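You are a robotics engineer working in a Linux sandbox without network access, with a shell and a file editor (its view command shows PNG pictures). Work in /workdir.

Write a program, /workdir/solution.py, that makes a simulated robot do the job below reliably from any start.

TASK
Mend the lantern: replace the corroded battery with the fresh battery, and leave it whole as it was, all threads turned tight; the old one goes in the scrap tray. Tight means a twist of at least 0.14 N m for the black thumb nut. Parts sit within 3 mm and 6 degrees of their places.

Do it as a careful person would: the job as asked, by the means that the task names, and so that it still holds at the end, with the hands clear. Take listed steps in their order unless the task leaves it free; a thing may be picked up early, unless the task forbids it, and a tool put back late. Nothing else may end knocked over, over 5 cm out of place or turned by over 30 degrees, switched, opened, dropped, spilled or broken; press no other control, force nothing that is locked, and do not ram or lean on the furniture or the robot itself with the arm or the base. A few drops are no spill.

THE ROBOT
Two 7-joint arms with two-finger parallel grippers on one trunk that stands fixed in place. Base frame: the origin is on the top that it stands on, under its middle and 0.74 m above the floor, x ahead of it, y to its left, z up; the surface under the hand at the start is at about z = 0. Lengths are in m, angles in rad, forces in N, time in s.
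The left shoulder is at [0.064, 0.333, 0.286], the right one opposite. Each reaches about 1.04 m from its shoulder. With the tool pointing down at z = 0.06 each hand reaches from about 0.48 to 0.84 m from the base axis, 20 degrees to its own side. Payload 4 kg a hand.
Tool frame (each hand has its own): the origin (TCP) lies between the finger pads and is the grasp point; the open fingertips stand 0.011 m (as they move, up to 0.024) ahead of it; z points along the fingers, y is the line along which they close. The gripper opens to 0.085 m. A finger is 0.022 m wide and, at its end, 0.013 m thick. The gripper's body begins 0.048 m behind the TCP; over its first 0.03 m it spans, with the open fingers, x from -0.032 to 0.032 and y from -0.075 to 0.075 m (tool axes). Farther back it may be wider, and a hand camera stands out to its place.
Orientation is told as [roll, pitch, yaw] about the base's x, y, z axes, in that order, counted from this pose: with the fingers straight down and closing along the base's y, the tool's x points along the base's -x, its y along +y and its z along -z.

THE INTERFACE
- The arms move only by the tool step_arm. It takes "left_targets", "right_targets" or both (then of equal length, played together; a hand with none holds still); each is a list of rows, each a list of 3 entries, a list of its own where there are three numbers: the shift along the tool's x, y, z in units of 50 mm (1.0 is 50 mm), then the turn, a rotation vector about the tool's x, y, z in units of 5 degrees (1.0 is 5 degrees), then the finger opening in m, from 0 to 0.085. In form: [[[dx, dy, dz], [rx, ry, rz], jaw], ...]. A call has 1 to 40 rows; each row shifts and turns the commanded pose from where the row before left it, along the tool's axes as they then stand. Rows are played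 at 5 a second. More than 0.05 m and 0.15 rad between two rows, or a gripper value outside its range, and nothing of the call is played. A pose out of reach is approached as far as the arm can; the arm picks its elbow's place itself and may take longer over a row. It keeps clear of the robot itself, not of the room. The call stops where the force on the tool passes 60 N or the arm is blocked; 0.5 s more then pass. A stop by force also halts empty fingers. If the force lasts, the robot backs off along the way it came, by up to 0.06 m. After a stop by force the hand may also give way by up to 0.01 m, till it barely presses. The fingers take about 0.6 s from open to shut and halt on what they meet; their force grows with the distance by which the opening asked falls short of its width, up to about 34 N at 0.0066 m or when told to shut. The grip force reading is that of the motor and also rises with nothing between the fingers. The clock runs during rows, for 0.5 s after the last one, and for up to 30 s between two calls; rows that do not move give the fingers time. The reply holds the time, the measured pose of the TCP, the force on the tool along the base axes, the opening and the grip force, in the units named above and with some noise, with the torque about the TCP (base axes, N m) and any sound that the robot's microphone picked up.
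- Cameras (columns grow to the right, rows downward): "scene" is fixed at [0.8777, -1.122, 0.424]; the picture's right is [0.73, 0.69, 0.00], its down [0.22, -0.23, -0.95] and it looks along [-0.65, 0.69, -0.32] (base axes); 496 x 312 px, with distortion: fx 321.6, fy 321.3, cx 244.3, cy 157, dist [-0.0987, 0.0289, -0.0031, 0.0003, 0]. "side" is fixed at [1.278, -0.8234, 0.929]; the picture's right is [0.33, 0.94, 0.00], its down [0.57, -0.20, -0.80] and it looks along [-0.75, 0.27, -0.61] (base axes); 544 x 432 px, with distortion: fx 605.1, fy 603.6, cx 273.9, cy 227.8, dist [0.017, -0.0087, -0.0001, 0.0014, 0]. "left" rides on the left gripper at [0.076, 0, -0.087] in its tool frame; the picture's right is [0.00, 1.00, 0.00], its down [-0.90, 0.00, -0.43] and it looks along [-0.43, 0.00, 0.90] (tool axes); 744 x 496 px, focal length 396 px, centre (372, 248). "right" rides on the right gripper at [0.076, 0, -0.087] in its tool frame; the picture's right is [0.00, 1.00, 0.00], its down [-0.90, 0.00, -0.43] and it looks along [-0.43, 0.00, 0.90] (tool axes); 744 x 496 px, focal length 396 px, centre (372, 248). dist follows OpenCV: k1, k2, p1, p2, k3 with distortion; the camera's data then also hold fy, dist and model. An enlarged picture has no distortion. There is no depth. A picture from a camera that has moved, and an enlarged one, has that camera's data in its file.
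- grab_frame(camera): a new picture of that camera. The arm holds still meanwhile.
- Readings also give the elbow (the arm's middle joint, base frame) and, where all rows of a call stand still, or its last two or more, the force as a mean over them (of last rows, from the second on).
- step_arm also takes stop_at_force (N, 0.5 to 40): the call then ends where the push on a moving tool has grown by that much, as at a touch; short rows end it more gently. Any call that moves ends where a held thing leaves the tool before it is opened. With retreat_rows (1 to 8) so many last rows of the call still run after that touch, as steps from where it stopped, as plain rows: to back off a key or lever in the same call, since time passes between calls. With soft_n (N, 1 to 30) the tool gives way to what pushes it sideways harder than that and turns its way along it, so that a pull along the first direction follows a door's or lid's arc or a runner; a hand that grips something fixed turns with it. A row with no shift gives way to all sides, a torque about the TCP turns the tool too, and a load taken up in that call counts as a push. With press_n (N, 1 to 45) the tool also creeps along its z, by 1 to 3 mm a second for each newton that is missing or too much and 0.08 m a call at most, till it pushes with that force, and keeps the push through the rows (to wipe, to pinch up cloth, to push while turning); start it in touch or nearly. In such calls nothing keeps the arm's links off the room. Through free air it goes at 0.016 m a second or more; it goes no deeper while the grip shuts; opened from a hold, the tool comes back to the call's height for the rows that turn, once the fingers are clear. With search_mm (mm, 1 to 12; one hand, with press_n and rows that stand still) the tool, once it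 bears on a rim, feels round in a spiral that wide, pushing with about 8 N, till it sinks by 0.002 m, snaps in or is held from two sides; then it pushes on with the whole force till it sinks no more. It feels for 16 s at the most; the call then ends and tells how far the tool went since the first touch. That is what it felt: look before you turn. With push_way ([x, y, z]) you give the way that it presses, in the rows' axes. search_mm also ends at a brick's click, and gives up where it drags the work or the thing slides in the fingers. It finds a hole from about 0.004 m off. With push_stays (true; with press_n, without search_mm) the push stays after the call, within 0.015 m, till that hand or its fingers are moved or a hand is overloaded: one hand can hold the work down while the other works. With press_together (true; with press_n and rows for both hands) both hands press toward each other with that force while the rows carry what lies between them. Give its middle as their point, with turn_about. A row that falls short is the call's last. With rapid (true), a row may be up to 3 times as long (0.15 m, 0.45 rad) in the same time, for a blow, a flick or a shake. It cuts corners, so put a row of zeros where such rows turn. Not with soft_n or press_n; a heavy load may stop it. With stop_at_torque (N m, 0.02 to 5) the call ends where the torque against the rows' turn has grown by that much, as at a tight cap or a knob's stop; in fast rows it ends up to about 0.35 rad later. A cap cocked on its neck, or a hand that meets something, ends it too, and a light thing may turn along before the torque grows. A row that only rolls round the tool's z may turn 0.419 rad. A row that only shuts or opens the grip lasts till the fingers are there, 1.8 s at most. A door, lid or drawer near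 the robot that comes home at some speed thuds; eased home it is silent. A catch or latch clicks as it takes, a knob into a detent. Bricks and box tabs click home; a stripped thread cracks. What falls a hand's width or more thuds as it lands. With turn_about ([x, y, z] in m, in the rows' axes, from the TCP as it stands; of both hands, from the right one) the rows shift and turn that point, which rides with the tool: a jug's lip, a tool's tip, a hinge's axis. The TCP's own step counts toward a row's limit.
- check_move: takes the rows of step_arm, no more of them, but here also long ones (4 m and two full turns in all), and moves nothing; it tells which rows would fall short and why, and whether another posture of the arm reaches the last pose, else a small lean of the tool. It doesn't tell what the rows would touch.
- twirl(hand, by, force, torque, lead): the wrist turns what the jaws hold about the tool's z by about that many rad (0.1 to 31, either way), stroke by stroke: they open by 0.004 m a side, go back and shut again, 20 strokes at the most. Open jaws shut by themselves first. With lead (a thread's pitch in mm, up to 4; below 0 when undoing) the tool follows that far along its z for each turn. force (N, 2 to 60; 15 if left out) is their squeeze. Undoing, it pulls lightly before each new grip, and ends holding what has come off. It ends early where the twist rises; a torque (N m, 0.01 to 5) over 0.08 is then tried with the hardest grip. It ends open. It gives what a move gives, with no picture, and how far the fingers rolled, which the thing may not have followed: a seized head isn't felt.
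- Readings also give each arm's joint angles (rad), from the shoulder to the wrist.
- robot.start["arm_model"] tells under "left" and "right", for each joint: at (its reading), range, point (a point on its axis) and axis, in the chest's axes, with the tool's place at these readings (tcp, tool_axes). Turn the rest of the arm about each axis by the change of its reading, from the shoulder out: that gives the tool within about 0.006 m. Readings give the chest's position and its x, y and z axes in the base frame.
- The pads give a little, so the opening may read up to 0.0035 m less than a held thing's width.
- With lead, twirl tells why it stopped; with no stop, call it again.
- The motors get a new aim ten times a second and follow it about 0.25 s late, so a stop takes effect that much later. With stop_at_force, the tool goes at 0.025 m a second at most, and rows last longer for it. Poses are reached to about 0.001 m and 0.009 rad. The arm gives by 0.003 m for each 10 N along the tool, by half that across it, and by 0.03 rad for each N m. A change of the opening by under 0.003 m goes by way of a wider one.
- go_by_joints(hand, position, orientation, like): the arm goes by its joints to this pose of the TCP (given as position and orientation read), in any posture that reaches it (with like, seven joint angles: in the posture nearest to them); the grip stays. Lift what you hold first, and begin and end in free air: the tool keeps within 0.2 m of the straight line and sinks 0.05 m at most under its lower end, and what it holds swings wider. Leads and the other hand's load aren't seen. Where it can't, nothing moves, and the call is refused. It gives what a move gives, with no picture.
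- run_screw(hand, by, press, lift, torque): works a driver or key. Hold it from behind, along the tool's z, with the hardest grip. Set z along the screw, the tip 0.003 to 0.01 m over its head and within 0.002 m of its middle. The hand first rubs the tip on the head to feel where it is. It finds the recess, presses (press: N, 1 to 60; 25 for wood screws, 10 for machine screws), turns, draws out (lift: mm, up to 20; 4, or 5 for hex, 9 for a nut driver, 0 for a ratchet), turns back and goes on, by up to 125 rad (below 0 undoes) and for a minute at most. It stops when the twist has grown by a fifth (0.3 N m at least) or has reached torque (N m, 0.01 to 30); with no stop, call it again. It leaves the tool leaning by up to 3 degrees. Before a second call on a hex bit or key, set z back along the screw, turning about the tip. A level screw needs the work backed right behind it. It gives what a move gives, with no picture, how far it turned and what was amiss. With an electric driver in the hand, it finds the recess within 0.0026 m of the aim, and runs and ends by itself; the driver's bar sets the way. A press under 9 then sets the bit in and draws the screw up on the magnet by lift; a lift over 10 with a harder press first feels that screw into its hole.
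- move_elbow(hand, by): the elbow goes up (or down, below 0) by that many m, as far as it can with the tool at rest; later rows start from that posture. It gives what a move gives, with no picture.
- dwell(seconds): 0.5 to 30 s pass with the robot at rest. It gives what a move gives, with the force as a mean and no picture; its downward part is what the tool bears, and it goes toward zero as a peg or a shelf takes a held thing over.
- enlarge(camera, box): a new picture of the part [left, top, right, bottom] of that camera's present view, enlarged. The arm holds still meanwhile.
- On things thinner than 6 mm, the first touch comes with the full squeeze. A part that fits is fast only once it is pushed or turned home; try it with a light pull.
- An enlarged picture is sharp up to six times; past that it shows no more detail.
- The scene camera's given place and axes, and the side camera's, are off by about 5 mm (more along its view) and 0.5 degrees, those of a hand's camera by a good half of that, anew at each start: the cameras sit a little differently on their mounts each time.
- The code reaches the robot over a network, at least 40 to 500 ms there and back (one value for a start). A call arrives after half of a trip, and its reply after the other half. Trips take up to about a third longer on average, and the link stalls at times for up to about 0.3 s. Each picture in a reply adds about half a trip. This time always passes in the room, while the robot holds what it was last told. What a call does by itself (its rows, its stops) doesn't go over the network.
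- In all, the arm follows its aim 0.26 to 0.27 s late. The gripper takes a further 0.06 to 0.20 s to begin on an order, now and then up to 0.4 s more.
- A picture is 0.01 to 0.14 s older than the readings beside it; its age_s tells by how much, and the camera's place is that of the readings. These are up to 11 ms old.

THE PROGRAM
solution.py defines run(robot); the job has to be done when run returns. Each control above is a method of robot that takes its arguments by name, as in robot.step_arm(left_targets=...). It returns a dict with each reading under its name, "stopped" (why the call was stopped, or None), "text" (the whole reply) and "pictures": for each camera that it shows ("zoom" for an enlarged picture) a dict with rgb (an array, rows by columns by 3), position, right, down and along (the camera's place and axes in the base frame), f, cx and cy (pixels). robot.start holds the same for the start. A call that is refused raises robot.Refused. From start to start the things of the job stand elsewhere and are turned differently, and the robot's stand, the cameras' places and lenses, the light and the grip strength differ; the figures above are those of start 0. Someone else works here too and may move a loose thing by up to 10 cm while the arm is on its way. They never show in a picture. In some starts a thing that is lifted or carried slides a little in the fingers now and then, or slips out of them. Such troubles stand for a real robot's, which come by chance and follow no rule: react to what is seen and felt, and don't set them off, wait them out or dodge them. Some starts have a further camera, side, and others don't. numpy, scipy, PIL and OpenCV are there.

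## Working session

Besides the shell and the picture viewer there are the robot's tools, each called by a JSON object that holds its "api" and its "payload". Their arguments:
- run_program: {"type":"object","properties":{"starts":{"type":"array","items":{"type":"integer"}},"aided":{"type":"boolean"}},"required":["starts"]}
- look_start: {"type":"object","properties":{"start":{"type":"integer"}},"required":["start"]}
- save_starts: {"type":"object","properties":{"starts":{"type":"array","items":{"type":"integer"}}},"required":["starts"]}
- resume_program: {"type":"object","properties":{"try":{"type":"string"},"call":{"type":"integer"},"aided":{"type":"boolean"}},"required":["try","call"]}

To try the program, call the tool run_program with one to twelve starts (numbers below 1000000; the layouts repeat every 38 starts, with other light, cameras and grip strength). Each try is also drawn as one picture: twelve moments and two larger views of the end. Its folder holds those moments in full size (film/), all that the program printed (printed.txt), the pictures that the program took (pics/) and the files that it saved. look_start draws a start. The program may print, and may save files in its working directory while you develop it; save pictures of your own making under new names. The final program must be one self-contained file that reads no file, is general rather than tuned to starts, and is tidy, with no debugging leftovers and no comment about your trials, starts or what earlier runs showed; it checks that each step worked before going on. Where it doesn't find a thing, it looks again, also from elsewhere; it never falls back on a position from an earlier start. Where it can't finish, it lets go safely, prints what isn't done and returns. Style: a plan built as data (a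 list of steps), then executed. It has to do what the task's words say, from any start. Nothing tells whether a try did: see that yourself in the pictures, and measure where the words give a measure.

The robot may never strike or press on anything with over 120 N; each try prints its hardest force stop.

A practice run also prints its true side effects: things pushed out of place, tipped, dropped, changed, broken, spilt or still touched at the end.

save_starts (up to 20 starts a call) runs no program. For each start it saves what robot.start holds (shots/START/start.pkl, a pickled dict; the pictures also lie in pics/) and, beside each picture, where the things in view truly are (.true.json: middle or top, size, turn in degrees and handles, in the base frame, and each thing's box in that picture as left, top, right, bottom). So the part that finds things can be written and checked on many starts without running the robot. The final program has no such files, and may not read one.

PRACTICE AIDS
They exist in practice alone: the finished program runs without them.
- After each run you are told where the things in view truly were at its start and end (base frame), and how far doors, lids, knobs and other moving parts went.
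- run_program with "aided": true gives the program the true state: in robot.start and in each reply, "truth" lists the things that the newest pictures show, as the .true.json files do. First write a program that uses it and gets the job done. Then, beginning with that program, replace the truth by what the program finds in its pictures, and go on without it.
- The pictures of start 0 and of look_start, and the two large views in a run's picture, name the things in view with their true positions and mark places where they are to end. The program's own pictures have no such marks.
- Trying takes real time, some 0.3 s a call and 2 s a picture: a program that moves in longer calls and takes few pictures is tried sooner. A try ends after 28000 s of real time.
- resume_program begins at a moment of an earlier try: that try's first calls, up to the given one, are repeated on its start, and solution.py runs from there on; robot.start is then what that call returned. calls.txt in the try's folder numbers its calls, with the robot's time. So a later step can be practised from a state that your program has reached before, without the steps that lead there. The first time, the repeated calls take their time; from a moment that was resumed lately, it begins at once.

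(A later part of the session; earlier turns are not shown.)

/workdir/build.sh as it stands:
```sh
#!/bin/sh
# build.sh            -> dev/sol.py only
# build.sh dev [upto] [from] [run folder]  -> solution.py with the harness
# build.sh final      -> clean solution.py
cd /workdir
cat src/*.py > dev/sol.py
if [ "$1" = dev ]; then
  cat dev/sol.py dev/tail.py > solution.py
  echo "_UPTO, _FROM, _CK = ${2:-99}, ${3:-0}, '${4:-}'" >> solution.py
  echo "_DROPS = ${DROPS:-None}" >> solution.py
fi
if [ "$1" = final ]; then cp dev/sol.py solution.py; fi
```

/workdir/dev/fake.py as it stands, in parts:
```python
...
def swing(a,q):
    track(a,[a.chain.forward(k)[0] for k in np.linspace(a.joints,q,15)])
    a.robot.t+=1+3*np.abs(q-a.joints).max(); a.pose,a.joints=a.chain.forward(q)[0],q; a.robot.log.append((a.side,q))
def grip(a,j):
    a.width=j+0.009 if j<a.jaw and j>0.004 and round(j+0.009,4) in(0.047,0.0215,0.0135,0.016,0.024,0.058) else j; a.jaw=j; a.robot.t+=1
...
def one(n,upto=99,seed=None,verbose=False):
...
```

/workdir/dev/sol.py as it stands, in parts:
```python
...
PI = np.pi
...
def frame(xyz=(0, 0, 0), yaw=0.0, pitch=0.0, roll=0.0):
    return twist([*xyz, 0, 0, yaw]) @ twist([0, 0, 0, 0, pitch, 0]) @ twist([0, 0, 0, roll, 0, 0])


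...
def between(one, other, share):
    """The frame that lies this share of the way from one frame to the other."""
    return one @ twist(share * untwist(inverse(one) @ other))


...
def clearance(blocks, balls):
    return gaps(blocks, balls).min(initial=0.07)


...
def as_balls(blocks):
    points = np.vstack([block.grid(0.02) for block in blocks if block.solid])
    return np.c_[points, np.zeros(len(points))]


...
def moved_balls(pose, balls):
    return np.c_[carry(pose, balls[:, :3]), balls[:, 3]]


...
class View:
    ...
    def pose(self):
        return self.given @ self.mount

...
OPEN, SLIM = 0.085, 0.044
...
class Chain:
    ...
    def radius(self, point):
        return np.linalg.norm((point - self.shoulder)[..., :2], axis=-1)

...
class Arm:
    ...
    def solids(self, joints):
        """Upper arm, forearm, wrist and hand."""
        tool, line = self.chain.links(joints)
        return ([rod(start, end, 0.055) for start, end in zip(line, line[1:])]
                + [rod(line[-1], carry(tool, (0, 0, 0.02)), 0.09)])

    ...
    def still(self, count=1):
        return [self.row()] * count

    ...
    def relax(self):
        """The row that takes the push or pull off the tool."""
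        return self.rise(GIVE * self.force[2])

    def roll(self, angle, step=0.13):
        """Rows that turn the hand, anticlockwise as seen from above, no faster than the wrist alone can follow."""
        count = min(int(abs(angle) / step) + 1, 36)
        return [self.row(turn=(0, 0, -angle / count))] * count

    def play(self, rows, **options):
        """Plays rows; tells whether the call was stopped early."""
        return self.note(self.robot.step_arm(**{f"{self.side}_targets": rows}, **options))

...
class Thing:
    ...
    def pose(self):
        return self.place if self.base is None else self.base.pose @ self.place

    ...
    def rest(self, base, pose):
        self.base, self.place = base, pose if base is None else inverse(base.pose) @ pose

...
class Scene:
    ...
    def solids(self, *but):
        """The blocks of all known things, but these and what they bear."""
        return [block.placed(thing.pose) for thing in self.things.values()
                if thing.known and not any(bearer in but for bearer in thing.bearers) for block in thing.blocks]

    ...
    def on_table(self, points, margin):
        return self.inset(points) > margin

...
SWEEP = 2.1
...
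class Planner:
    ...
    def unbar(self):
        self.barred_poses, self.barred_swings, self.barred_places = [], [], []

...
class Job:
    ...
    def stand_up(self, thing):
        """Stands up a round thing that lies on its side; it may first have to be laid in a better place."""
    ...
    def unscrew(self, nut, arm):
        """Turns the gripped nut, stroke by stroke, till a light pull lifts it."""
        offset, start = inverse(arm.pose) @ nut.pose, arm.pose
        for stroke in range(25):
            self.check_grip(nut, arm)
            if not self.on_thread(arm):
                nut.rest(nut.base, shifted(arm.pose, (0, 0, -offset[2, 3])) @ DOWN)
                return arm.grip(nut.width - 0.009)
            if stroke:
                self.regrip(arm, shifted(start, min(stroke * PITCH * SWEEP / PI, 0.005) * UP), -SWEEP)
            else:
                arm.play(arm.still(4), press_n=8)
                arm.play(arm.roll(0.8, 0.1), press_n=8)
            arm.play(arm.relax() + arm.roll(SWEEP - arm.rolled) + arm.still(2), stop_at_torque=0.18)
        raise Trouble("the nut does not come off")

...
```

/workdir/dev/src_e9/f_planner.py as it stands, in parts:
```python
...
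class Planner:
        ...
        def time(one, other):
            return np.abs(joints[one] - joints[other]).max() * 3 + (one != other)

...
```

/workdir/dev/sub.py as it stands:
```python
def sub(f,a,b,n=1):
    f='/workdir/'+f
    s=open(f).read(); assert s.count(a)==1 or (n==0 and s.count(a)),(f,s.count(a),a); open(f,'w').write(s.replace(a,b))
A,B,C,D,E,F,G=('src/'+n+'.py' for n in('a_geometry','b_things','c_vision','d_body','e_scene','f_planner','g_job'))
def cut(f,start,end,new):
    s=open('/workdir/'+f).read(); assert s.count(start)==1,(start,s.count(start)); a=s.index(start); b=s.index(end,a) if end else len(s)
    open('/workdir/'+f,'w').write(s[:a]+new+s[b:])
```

```bash
cd /workdir/dev; python - <<'E'
from sub import *
sub(G,"arm.play(arm.relax() + arm.roll(SWEEP - arm.rolled) + arm.still(2), stop_at_torque=0.18)","arm.play(arm.still() + arm.relax() + arm.roll(SWEEP - arm.rolled) + arm.still(2), stop_at_torque=0.18)")
E
cd ..; ./build.sh
cat > dev/f7.py <<'E'
"""Planner test: a round thing lies on its side somewhere; stand it up."""
from fake import *
import io,contextlib
def case(a):
    n,name=a
    with contextlib.redirect_stdout(io.StringIO()): j=one(n,8 if name=='globe' else 6,verbose=2)
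    s=j.scene; t=j.things[name]; rng=np.random.default_rng([n,len(name)]); out=[]
    for k in range(3):
        j.planner.unbar(); home=t.pose; j.notes=[]; t0=time.time(); tt=j.robot.t
        while True:
            c=between(frame(j.lantern.pose[:3,3]),frame(home[:3,3]),rng.uniform(0,1))[:3,3]+np.r_[rng.normal(0,0.07,2),0]
            P=frame(c,rng.uniform(0,2*PI))@t.lies[0]; B=moved_balls(P,as_balls(t.blocks))
            g=clearance(s.solids(t)+s.stand,B)
            if g>0 and s.on_table(B[:,:3],0).all(): break
        t.rest(None,P); res='OK'
        try: j.stand_up(t)
        except Trouble as e: res=str(e)
        out.append('%s gap%.3f r%.2f %s t%.0f cpu%.0f'%(res,g,j.planner.worker.chain.radius(c),' '.join(j.notes),j.robot.t-tt,time.time()-t0))
        if res!='OK':
            t.rest(None,home)
            for arm in s.arms: arm.swing(arm.home); arm.grip(SLIM)
    print(n,name,' | '.join(out),flush=True)
def safe(a):
    try: case(a)
    except Exception: print(a,traceback.format_exc()[-700:],flush=True)
if __name__=='__main__':
    from multiprocessing import Pool
    with Pool(2) as p: p.map(safe,[(n,k) for n in eval(sys.argv[1]) for k in sys.argv[2].split(',')],1)
E
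cd dev; time timeout 560 python -u f7.py "range(8)" "globe,first nut"
```

```text
0 globe no slide gap0.017 r0.27  t6 cpu1 | OK gap0.015 r0.51 lean0.79 gl>r t52 cpu4 | OK gap0.070 r0.63 lean1.57 gl>r lean0.79 gl>r t94 cpu9
0 first nut OK gap0.027 r0.50 lean1.57 fi>r lean0.79 fi>r t94 cpu8 | OK gap0.061 r0.53 lean1.57 fi>r lean0.79 fi>r t106 cpu10 | OK gap0.057 r0.49 lean0.79 fi>r t55 cpu5
1 globe OK gap0.000 r0.46 lean0.79 gl>r t60 cpu5 | OK gap0.004 r0.45 lean0.79 gl>r t53 cpu5 | OK gap0.011 r0.37 lean1.57 gl>r lean0.79 gl>r t99 cpu8
1 first nut no slide gap0.019 r0.40  t3 cpu1 | OK gap0.070 r0.45 lean0.79 fi>r t52 cpu8 | OK gap0.070 r0.47 lean1.57 fi>r lean0.79 fi>r t96 cpu13
2 globe no slide gap0.023 r0.40  t4 cpu1 | OK gap0.020 r0.57 lean0.79 gl>r t50 cpu3 | no slide gap0.034 r0.18  t5 cpu1
2 first nut no slide gap0.013 r0.34  t11 cpu1 | OK gap0.070 r0.15 cal0 cal4 lean1.57 fi>l lean0.79 fi>r t151 cpu10 | OK gap0.037 r0.36 lean1.57 fi>r lean0.79 fi>r t96 cpu8
3 globe no slide gap0.022 r0.47  t5 cpu1 | OK gap0.012 r0.54 lean0.79 gl>l t51 cpu4 | OK gap0.002 r0.57 lean1.57 gl>l lean0.79 gl>l t103 cpu6
3 first nut OK gap0.070 r0.53 cal0 cal2 lean1.57 fi>r lean0.79 fi>l t138 cpu11 | no slide gap0.020 r0.30  t9 cpu2 | OK gap0.048 r0.39 lean0.79 fi>l t61 cpu2
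4 globe no slide gap0.011 r0.39  t4 cpu1 | OK gap0.024 r0.41 lean1.57 gl>r cal0 cal4 lean0.79 gl>l t155 cpu11 | OK gap0.070 r0.22 lean1.57 gl>l lean0.79 gl>l t137 cpu7
4 first nut OK gap0.026 r0.44 lean1.57 fi>r lean0.79 fi>r t108 cpu9 | no slide gap0.027 r0.28  t9 cpu1 | OK gap0.070 r0.25 cal0 cal4 lean0.79 fi>l t97 cpu4
5 globe no slide gap0.070 r0.73  t6 cpu0 | OK gap0.047 r0.61 lean1.57 gl>r lean0.79 gl>r t110 cpu7 | OK gap0.026 r0.62 lean1.57 gl>r lean0.79 gl>r t96 cpu6
5 first nut no slide gap0.016 r0.49  t10 cpu1 | no slide gap0.032 r0.50  t7 cpu1 | OK gap0.051 r0.30 lean1.57 fi>r cal0 cal0 lean0.79 fi>l t117 cpu10
6 globe no slide gap0.005 r0.31  t4 cpu1 | no slide gap0.019 r0.25  t7 cpu1 | OK gap0.018 r0.37 lean1.57 gl>r lean0.79 gl>r t96 cpu9
6 first nut no slide gap0.030 r0.20  t5 cpu1 | no slide gap0.006 r0.19  t9 cpu1 | OK gap0.044 r0.30 lean1.57 fi>r cal0 cal4 lean0.79 fi>l t182 cpu31
7 globe OK gap0.004 r0.41 lean0.79 gl>r t53 cpu6 | OK gap0.062 r0.62 lean1.57 gl>r lean0.79 gl>r t94 cpu6 | OK gap0.003 r0.56 lean1.57 gl>r lean0.79 gl>r t94 cpu7
7 first nut OK gap0.070 r0.29 lean1.57 fi>r cal0 cal4 lean0.79 fi>l t157 cpu18 | no slide gap0.028 r0.27  t7 cpu1 | no slide gap0.048 r0.18  t9 cpu1
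real	6m5.509s
user	11m24.730s
sys	0m1.636s
```

```bash
cd /workdir; DROPS="(0.6,('first nut','second nut','globe'))" ./build.sh dev 9; tail -2 solution.py
```

```text
_UPTO, _FROM, _CK = 9, 0, ''
_DROPS = (0.6,('first nut','second nut','globe'))
```

{"api": "run_program", "payload": {"starts": [112,113,114,115,116,117,118,119,120,121,122,123], "aided": true}}

```text
start 112: the program ran to its end; ended at 906 s after 277 calls; force stops 0; side effects: none; picture: runs/032_start112/film.png
truly, at the start (base frame, m): red lantern body middle [0.231, -0.166, 0.08], turned -60.0 degrees; fresh battery middle [0.233, -0.443, 0.024], turned -13.0 degrees; white lamp deck middle [0.231, -0.166, 0.101], turned -60.0 degrees; clear lantern globe middle [0.231, -0.166, 0.107], turned -60.0 degrees; red lantern hood middle [0.231, -0.166, 0.159], turned -60.0 degrees; black thumb nut middle [0.199, -0.11, 0.161], turned -60.0 degrees; black thumb nut middle [0.263, -0.221, 0.161], turned -60.0 degrees; scrap top [0.475, -0.521, 0.004], turned -65.0 degrees; leaflet middle [0.455, -0.054, 0.133], turned -52.0 degrees; scrap tray middle [0.475, -0.521, 0.016], turned -65.0 degrees
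truly, at the end (base frame, m): red lantern body middle [0.252, -0.123, 0.08], turned -33.0 degrees; fresh battery middle [0.233, -0.443, 0.024], turned -13.0 degrees; yellow hold-down bar middle [0.225, -0.106, 0.059], turned -33.0 degrees; white lamp deck middle [0.575, -0.375, 0.033], turned 121.0 degrees; clear lantern globe middle [0.401, -0.249, 0.035], turned -31.0 degrees; red lantern hood middle [0.075, 0.15, 0.022], turned 134.0 degrees; black thumb nut middle [0.176, 0.05, 0.009], turned -117.0 degrees; black thumb nut middle [0.425, -0.326, 0.009], turned -38.0 degrees; corroded battery middle [0.252, -0.123, 0.029], turned -33.0 degrees; scrap top [0.475, -0.521, 0.004], turned -65.0 degrees; scrap tray middle [0.475, -0.521, 0.016], turned -65.0 degrees; leaflet middle [0.455, -0.054, 0.133], turned -52.0 degrees
To take off the second nut: INJECTED second nut.
To take off the globe: INJECTED globe.
The lantern is mended.
sim 906 real 1787 cpu 189 calls 277 pics 60

start 113: the program ran to its end; ended at 1267 s after 330 calls; force stops 0; side effects: none; picture: runs/032_start113/film.png
truly, at the start (base frame, m): red lantern body middle [0.246, -0.372, 0.08], turned -21.0 degrees; fresh battery middle [0.448, -0.472, 0.024], turned -9.0 degrees; white lamp deck middle [0.246, -0.372, 0.101], turned -21.0 degrees; clear lantern globe middle [0.246, -0.372, 0.107], turned -21.0 degrees; red lantern hood middle [0.246, -0.372, 0.159], turned -21.0 degrees; black thumb nut middle [0.187, -0.348, 0.161], turned -21.0 degrees; black thumb nut middle [0.306, -0.395, 0.161], turned -21.0 degrees; scrap top [0.446, -0.679, 0.004], turned -44.0 degrees; leaflet middle [0.458, -0.221, 0.133], turned -40.0 degrees; scrap tray middle [0.446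, -0.679, 0.016], turned -44.0 degrees
truly, at the end (base frame, m): red lantern body middle [0.269, -0.509, 0.08], turned -63.0 degrees; fresh battery middle [0.448, -0.472, 0.024], turned -9.0 degrees; white lamp deck middle [0.27, -0.509, 0.101], turned -63.0 degrees; clear lantern globe middle [0.269, -0.51, 0.107], turned -63.0 degrees; red lantern hood middle [0.225, 0.051, 0.022], turned 67.0 degrees; black thumb nut middle [0.377, -0.375, 0.009], turned 75.0 degrees; black thumb nut middle [0.485, -0.559, 0.009], turned -26.0 degrees; scrap top [0.473, -0.669, 0.004], turned -49.0 degrees
To take off the first nut: INJECTED first nut.
To take off the globe: INJECTED globe.
To take off the globe: the globe is not to be made out.
To take off the globe: the globe is not to be seen.
To take off the globe: the globe is not between the fingers.
To take off the globe: the globe is not between the fingers.
To take off the globe: the globe is not between the fingers.
To take off the globe: the globe is not between the fingers.
To take off the globe: the globe is not between the fingers.
Not done: take off the globe; take off the deck.
sim 1267 real 2387 cpu 419 calls 330 pics 81

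start 114: the program ran to its end; ended at 1045 s after 287 calls; force stops 0; side effects: none; picture: runs/032_start114/film.png
truly, at the start (base frame, m): red lantern body middle [0.278, -0.412, 0.08], turned -118.0 degrees; fresh battery middle [0.553, -0.534, 0.024], turned 24.0 degrees; white lamp deck middle [0.278, -0.412, 0.101], turned -118.0 degrees; clear lantern globe middle [0.278, -0.412, 0.107], turned -118.0 degrees; red lantern hood middle [0.278, -0.412, 0.159], turned -118.0 degrees; black thumb nut middle [0.308, -0.356, 0.161], turned -118.0 degrees; black thumb nut middle [0.248, -0.468, 0.161], turned -118.0 degrees; scrap top [0.467, -0.662, 0.004], turned -46.0 degrees; leaflet middle [0.443, -0.074, 0.133], turned -29.0 degrees; scrap tray middle [0.467, -0.662, 0.016], turned -46.0 degrees
truly, at the end (base frame, m): red lantern body middle [0.321, -0.452, 0.08], turned -117.0 degrees; fresh battery middle [0.553, -0.534, 0.024], turned 24.0 degrees; yellow hold-down bar middle [0.335, -0.424, 0.059], turned -117.0 degrees; white lamp deck middle [0.076, 0.15, 0.033], turned -46.0 degrees; clear lantern globe middle [0.412, -0.468, 0.035], turned -126.0 degrees; red lantern hood middle [0.4, -0.275, 0.022], turned 143.0 degrees; black thumb nut middle [0.816, -0.356, 0.009], turned -122.0 degrees; black thumb nut middle [0.549, -0.375, 0.009], turned -151.0 degrees; corroded battery middle [0.32, -0.452, 0.029], turned -117.0 degrees; scrap top [0.467, -0.662, 0.004], turned -46.0 degrees; leaflet middle [0.443, -0.074, 0.133], turned -29.0 degrees
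To take off the first nut: INJECTED first nut.
To take off the second nut: INJECTED second nut.
To take off the globe: INJECTED globe.
The lantern is mended.
sim 1045 real 1980 cpu 261 calls 287 pics 67

start 115: the program ran to its end; ended at 851 s after 244 calls; force stops 0; side effects: none; picture: runs/032_start115/film.png
truly, at the start (base frame, m): red lantern body middle [0.242, -0.438, 0.08], turned -59.0 degrees; fresh battery middle [0.417, -0.39, 0.024], turned 75.0 degrees; white lamp deck middle [0.242, -0.438, 0.101], turned -59.0 degrees; clear lantern globe middle [0.242, -0.438, 0.107], turned -59.0 degrees; red lantern hood middle [0.242, -0.438, 0.159], turned -59.0 degrees; black thumb nut middle [0.209, -0.384, 0.161], turned -59.0 degrees; black thumb nut middle [0.275, -0.493, 0.161], turned -59.0 degrees; scrap top [0.55, -0.607, 0.004], turned -37.0 degrees; leaflet middle [0.459, -0.054, 0.133], turned -56.0 degrees
truly, at the end (base frame, m): red lantern body middle [0.283, -0.495, 0.08], turned -55.0 degrees; fresh battery middle [0.417, -0.39, 0.024], turned 75.0 degrees; white lamp deck middle [0.284, -0.496, 0.101], turned -55.0 degrees; clear lantern globe middle [0.284, -0.496, 0.107], turned -55.0 degrees; red lantern hood middle [0.284, -0.496, 0.159], turned -55.0 degrees; black thumb nut middle [0.355, -0.484, 0.011], turned -109.0 degrees; black thumb nut middle [0.375, -0.698, 0.009], turned 47.0 degrees; scrap top [0.55, -0.607, 0.004], turned -37.0 degrees
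To take off the first nut: INJECTED first nut.
To take off the second nut: INJECTED second nut.
To take off the second nut: no hand gets at the second nut.
To take off the second nut: no hand gets at the second nut.
To take off the second nut: no hand gets at the second nut.
To take off the second nut: no hand gets at the second nut.
To take off the second nut: no hand gets at the second nut.
To take off the second nut: no hand gets at the second nut.
To take off the second nut: no hand gets at the second nut.
Not done: take off the second nut; take off the hood; take off the globe; take off the deck.
sim 851 real 1787 cpu 211 calls 244 pics 54

start 116: the program ran to its end; ended at 985 s after 254 calls; force stops 0; side effects: none; picture: runs/032_start116/film.png
truly, at the start (base frame, m): red lantern body middle [0.358, -0.297, 0.08], turned -84.0 degrees; fresh battery middle [0.195, -0.412, 0.024], turned -47.0 degrees; white lamp deck middle [0.358, -0.297, 0.101], turned -84.0 degrees; clear lantern globe middle [0.358, -0.297, 0.107], turned -84.0 degrees; red lantern hood middle [0.358, -0.297, 0.159], turned -84.0 degrees; black thumb nut middle [0.351, -0.234, 0.161], turned -84.0 degrees; black thumb nut middle [0.365, -0.361, 0.161], turned -84.0 degrees; scrap top [0.504, -0.579, 0.004], turned -72.0 degrees; leaflet middle [0.511, -0.096, 0.133], turned -51.0 degrees; scrap tray middle [0.504, -0.579, 0.016], turned -72.0 degrees
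truly, at the end (base frame, m): red lantern body middle [0.358, -0.298, 0.08], turned -81.0 degrees; fresh battery middle [0.195, -0.412, 0.024], turned -47.0 degrees; white lamp deck middle [0.358, -0.298, 0.101], turned -80.0 degrees; clear lantern globe middle [0.48, -0.458, 0.028], turned 92.0 degrees; red lantern hood middle [0.226, -0.099, 0.022], turned 146.0 degrees; black thumb nut middle [0.282, -0.004, 0.009], turned 1.0 degrees; black thumb nut middle [0.325, -0.597, 0.009], turned -129.0 degrees; scrap top [0.504, -0.578, 0.004], turned -72.0 degrees
To take off the first nut: INJECTED first nut.
To take off the second nut: INJECTED second nut.
To take off the globe: INJECTED globe.
To take off the globe: the fingers do not get round the globe.
To take off the globe: the globe has moved.
To take off the globe: the globe has moved.
To take off the globe: the globe has moved.
To take off the globe: the globe has moved.
To take off the globe: the globe has moved.
To take off the globe: the globe has moved.
Not done: take off the globe; take off the deck.
sim 985 real 1970 cpu 261 calls 254 pics 58

start 117: the program ran to its end; ended at 1153 s after 317 calls; force stops 0; side effects: none; picture: runs/032_start117/film.png
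truly, at the start (base frame, m): red lantern body middle [0.377, 0.359, 0.08], turned -137.0 degrees; fresh battery middle [0.094, 0.076, 0.024], turned -149.0 degrees; white lamp deck middle [0.377, 0.359, 0.101], turned -137.0 degrees; clear lantern globe middle [0.377, 0.359, 0.107], turned -137.0 degrees; red lantern hood middle [0.377, 0.359, 0.159], turned -137.0 degrees; black thumb nut middle [0.424, 0.403, 0.161], turned -137.0 degrees; black thumb nut middle [0.331, 0.315, 0.161], turned -137.0 degrees; scrap top [0.26, 0.466, 0.004], turned -119.0 degrees; leaflet middle [0.513, 0.181, 0.133], turned -152.0 degrees; scrap tray middle [0.26, 0.466, 0.016], turned -119.0 degrees
truly, at the end (base frame, m): red lantern body middle [0.376, 0.358, 0.08], turned -134.0 degrees; fresh battery middle [0.094, 0.076, 0.024], turned -149.0 degrees; white lamp deck middle [0.377, 0.358, 0.101], turned -134.0 degrees; clear lantern globe middle [0.423, 0.709, 0.029], turned -137.0 degrees; red lantern hood middle [0.45, 0.575, 0.022], turned -56.0 degrees; black thumb nut middle [0.53, 0.646, 0.009], turned 2.0 degrees; black thumb nut middle [0.26, 0.255, 0.009], turned 34.0 degrees; scrap top [0.26, 0.466, 0.004], turned -119.0 degrees
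To take off the first nut: INJECTED first nut.
To take off the first nut: the first nut has moved.
To take off the second nut: INJECTED second nut.
To take off the globe: INJECTED globe.
To take off the globe: INJECTED globe.
To take off the globe: the globe has moved.
To take off the globe: stopped (left hand): the held thing left the tool; the commanded pose is now the measured one.
To take off the globe: the globe has moved.
To take off the globe: the globe has moved.
To take off the globe: the globe has moved.
To take off the globe: the globe has moved.
Not done: take off the globe; take off the deck.
sim 1153 real 2241 cpu 364 calls 317 pics 79

start 118: the program ran to its end; ended at 930 s after 296 calls; force stops 0; side effects: ln globe on the floor; picture: runs/032_start118/film.png
truly, at the start (base frame, m): red lantern body middle [0.263, -0.37, 0.08], turned -76.0 degrees; fresh battery middle [0.56, -0.455, 0.024], turned -49.0 degrees; white lamp deck middle [0.263, -0.37, 0.101], turned -76.0 degrees; clear lantern globe middle [0.263, -0.37, 0.107], turned -76.0 degrees; red lantern hood middle [0.263, -0.37, 0.159], turned -76.0 degrees; black thumb nut middle [0.247, -0.308, 0.161], turned -76.0 degrees; black thumb nut middle [0.279, -0.432, 0.161], turned -76.0 degrees; scrap top [0.423, -0.538, 0.004], turned -69.0 degrees; leaflet middle [0.529, -0.125, 0.133], turned -40.0 degrees; scrap tray middle [0.423, -0.538, 0.016], turned -69.0 degrees
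truly, at the end (base frame, m): red lantern body middle [0.341, -0.334, 0.08], turned -28.0 degrees; fresh battery middle [0.56, -0.455, 0.024], turned -49.0 degrees; white lamp deck middle [0.341, -0.334, 0.101], turned -28.0 degrees; clear lantern globe middle [0.559, -0.912, -0.712], turned -87.0 degrees; red lantern hood middle [0.225, -0.1, 0.022], turned -72.0 degrees; black thumb nut middle [0.226, 0.05, 0.009], turned 154.0 degrees; black thumb nut middle [0.522, -0.325, 0.009], turned -72.0 degrees; scrap top [0.425, -0.536, 0.004], turned -71.0 degrees
To take off the globe: INJECTED globe.
To take off the globe: the globe has moved.
To take off the globe: the globe is not between the fingers.
To take off the globe: the globe is not between the fingers.
To take off the globe: the globe has moved.
To take off the globe: the globe has moved.
To take off the globe: the globe has moved.
To take off the globe: the fingers do not get round the globe.
Not done: take off the globe; take off the deck.
sim 930 real 1718 cpu 183 calls 296 pics 72

start 119: the program ran to its end; ended at 989 s after 294 calls; force stops 0; side effects: none; picture: runs/032_start119/film.png
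truly, at the start (base frame, m): red lantern body middle [0.261, -0.42, 0.08], turned -115.0 degrees; fresh battery middle [0.48, -0.411, 0.024], turned 67.0 degrees; white lamp deck middle [0.261, -0.42, 0.101], turned -115.0 degrees; clear lantern globe middle [0.261, -0.42, 0.107], turned -115.0 degrees; red lantern hood middle [0.261, -0.42, 0.159], turned -115.0 degrees; black thumb nut middle [0.288, -0.362, 0.161], turned -115.0 degrees; black thumb nut middle [0.235, -0.478, 0.161], turned -115.0 degrees; scrap top [0.382, -0.595, 0.004], turned -77.0 degrees; leaflet middle [0.328, -0.13, 0.133], turned -58.0 degrees; scrap tray middle [0.382, -0.595, 0.016], turned -77.0 degrees
truly, at the end (base frame, m): red lantern body middle [0.562, -0.559, 0.08], turned -135.0 degrees; fresh battery middle [0.48, -0.411, 0.024], turned 67.0 degrees; yellow hold-down bar middle [0.584, -0.537, 0.059], turned -135.0 degrees; white lamp deck middle [0.525, -0.775, 0.033], turned -132.0 degrees; clear lantern globe middle [0.651, -0.374, 0.035], turned -139.0 degrees; red lantern hood middle [0.625, -0.174, 0.022], turned -165.0 degrees; black thumb nut middle [0.6, -0.299, 0.009], turned 43.0 degrees; black thumb nut middle [0.451, -0.725, 0.009], turned -65.0 degrees; corroded battery middle [0.562, -0.559, 0.029], turned -135.0 degrees; scrap top [0.382, -0.595, 0.004], turned -77.0 degrees; scrap tray middle [0.382, -0.595, 0.016], turned -77.0 degrees
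To find the things on it: the leaflet is not to be seen.
To take off the first nut: INJECTED first nut.
The lantern is mended.
sim 989 real 1861 cpu 220 calls 294 pics 60

start 120: the program ran to its end; ended at 1196 s after 339 calls; force stops 0; side effects: none; picture: runs/032_start120/film.png
truly, at the start (base frame, m): red lantern body middle [0.202, -0.245, 0.08], turned -92.0 degrees; fresh battery middle [0.503, -0.393, 0.024], turned -87.0 degrees; white lamp deck middle [0.202, -0.245, 0.101], turned -92.0 degrees; clear lantern globe middle [0.202, -0.245, 0.107], turned -92.0 degrees; red lantern hood middle [0.202, -0.245, 0.159], turned -92.0 degrees; black thumb nut middle [0.204, -0.181, 0.161], turned -92.0 degrees; black thumb nut middle [0.199, -0.309, 0.161], turned -92.0 degrees; scrap top [0.422, -0.572, 0.004], turned -68.0 degrees; leaflet middle [0.373, -0.014, 0.133], turned -51.0 degrees; scrap tray middle [0.422, -0.572, 0.016], turned -68.0 degrees
truly, at the end (base frame, m): red lantern body middle [0.321, -0.267, 0.08], turned -132.0 degrees; fresh battery middle [0.503, -0.393, 0.024], turned -87.0 degrees; yellow hold-down bar middle [0.342, -0.243, 0.059], turned -132.0 degrees; white lamp deck middle [0.199, -0.101, 0.033], turned 113.0 degrees; clear lantern globe middle [0.626, -0.275, 0.035], turned -97.0 degrees; red lantern hood middle [0.05, 0.151, 0.022], turned -43.0 degrees; black thumb nut middle [0.549, -0.275, 0.009], turned 160.0 degrees; black thumb nut middle [0.374, -0.451, 0.009], turned 124.0 degrees; corroded battery middle [0.32, -0.268, 0.029], turned -132.0 degrees; scrap top [0.422, -0.572, 0.004], turned -68.0 degrees; leaflet middle [0.373, -0.014, 0.133], turned -51.0 degrees
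To take off the first nut: INJECTED first nut.
To take off the second nut: INJECTED second nut.
To take off the globe: INJECTED globe.
To take off the globe: the globe has moved.
To take off the globe: the globe has moved.
To take off the globe: the globe has moved.
To take off the globe: the globe has moved.
The lantern is mended.
sim 1196 real 2193 cpu 263 calls 339 pics 76

start 121: the program ran to its end; ended at 1083 s after 329 calls; force stops 0; side effects: none; picture: runs/032_start121/film.png
truly, at the start (base frame, m): red lantern body middle [0.263, -0.27, 0.08], turned -96.0 degrees; fresh battery middle [0.196, -0.471, 0.024], turned 32.0 degrees; white lamp deck middle [0.263, -0.27, 0.101], turned -96.0 degrees; clear lantern globe middle [0.263, -0.27, 0.107], turned -96.0 degrees; red lantern hood middle [0.263, -0.27, 0.159], turned -96.0 degrees; black thumb nut middle [0.27, -0.206, 0.161], turned -96.0 degrees; black thumb nut middle [0.256, -0.334, 0.161], turned -96.0 degrees; scrap top [0.408, -0.574, 0.004], turned -16.0 degrees; leaflet middle [0.516, -0.15, 0.133], turned -41.0 degrees; scrap tray middle [0.408, -0.574, 0.016], turned -16.0 degrees
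truly, at the end (base frame, m): red lantern body middle [0.342, -0.268, 0.08], turned -42.0 degrees; fresh battery middle [0.196, -0.471, 0.024], turned 32.0 degrees; yellow hold-down bar middle [0.319, -0.247, 0.059], turned -42.0 degrees; white lamp deck middle [0.175, -0.048, 0.033], turned 114.0 degrees; clear lantern globe middle [0.45, -0.45, 0.035], turned -62.0 degrees; red lantern hood middle [0.101, 0.151, 0.022], turned 85.0 degrees; black thumb nut middle [0.225, 0.075, 0.009], turned -89.0 degrees; black thumb nut middle [0.527, -0.426, 0.009], turned 33.0 degrees; corroded battery middle [0.343, -0.268, 0.029], turned -42.0 degrees; scrap top [0.408, -0.574, 0.004], turned -16.0 degrees; leaflet middle [0.516, -0.15, 0.133], turned -41.0 degrees
To take off the first nut: INJECTED first nut.
To take off the second nut: INJECTED second nut.
To take off the globe: INJECTED globe.
The lantern is mended.
sim 1083 real 2092 cpu 217 calls 329 pics 66

start 122: the program ran to its end; ended at 1244 s after 368 calls; force stops 0; side effects: none; picture: runs/032_start122/film.png
truly, at the start (base frame, m): red lantern body middle [0.283, -0.36, 0.08], turned -81.0 degrees; fresh battery middle [0.167, -0.161, 0.024], turned -171.0 degrees; white lamp deck middle [0.283, -0.36, 0.101], turned -81.0 degrees; clear lantern globe middle [0.283, -0.36, 0.107], turned -81.0 degrees; red lantern hood middle [0.283, -0.36, 0.159], turned -81.0 degrees; black thumb nut middle [0.273, -0.297, 0.161], turned -81.0 degrees; black thumb nut middle [0.293, -0.424, 0.161], turned -81.0 degrees; scrap top [0.364, -0.592, 0.004], turned -63.0 degrees; leaflet middle [0.49, -0.122, 0.133], turned -36.0 degrees; scrap tray middle [0.364, -0.592, 0.016], turned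 -63.0 degrees
truly, at the end (base frame, m): red lantern body middle [0.341, -0.362, 0.08], turned -103.0 degrees; fresh battery middle [0.167, -0.161, 0.024], turned -171.0 degrees; white lamp deck middle [0.341, -0.362, 0.101], turned -103.0 degrees; clear lantern globe middle [0.564, -0.616, 0.028], turned 152.0 degrees; red lantern hood middle [0.551, -0.399, 0.022], turned 126.0 degrees; black thumb nut middle [0.683, -0.395, 0.011], turned 153.0 degrees; black thumb nut middle [0.599, -0.503, 0.009], turned 86.0 degrees; scrap top [0.364, -0.592, 0.004], turned -63.0 degrees
To take off the first nut: INJECTED first nut.
To take off the second nut: INJECTED second nut.
To take off the second nut: INJECTED second nut.
To take off the globe: INJECTED globe.
To take off the globe: the globe has moved.
To take off the globe: the globe has moved.
To take off the globe: the globe has moved.
To take off the globe: the globe has moved.
To take off the globe: the globe has moved.
To take off the globe: the globe has moved.
To take off the globe: the globe has moved.
Not done: take off the globe; take off the deck.
sim 1244 real 2304 cpu 306 calls 368 pics 92

start 123: the program ran to its end; ended at 1184 s after 332 calls; force stops 0; side effects: none; picture: runs/032_start123/film.png
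truly, at the start (base frame, m): red lantern body middle [0.242, -0.359, 0.08], turned -126.0 degrees; fresh battery middle [0.46, -0.419, 0.024], turned 71.0 degrees; white lamp deck middle [0.242, -0.359, 0.101], turned -126.0 degrees; clear lantern globe middle [0.242, -0.359, 0.107], turned -126.0 degrees; red lantern hood middle [0.242, -0.359, 0.159], turned -126.0 degrees; black thumb nut middle [0.28, -0.307, 0.161], turned -126.0 degrees; black thumb nut middle [0.204, -0.41, 0.161], turned -126.0 degrees; scrap top [0.319, -0.548, 0.004], turned -27.0 degrees; leaflet middle [0.494, -0.185, 0.133], turned -42.0 degrees
truly, at the end (base frame, m): red lantern body middle [0.323, -0.323, 0.08], turned -145.0 degrees; fresh battery middle [0.46, -0.419, 0.024], turned 71.0 degrees; yellow hold-down bar middle [0.35, -0.305, 0.059], turned -144.0 degrees; white lamp deck middle [0.55, -0.55, 0.033], turned 64.0 degrees; clear lantern globe middle [0.199, -0.025, 0.035], turned -70.0 degrees; red lantern hood middle [0.074, 0.15, 0.022], turned -46.0 degrees; black thumb nut middle [0.225, 0.05, 0.009], turned -117.0 degrees; black thumb nut middle [0.459, -0.516, 0.009], turned -70.0 degrees; corroded battery middle [0.323, -0.324, 0.029], turned -145.0 degrees; scrap top [0.319, -0.548, 0.004], turned -27.0 degrees; scrap tray middle [0.319, -0.548, 0.016], turned -27.0 degrees; leaflet middle [0.494, -0.185, 0.133], turned -42.0 degrees
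To find the things on it: the tray is not to be seen.
To find the things on it: the tray is not to be seen.
To find the things on it: the leaflet is not to be seen.
To take off the second nut: INJECTED second nut.
The lantern is mended.
sim 1184 real 2338 cpu 444 calls 332 pics 71
```

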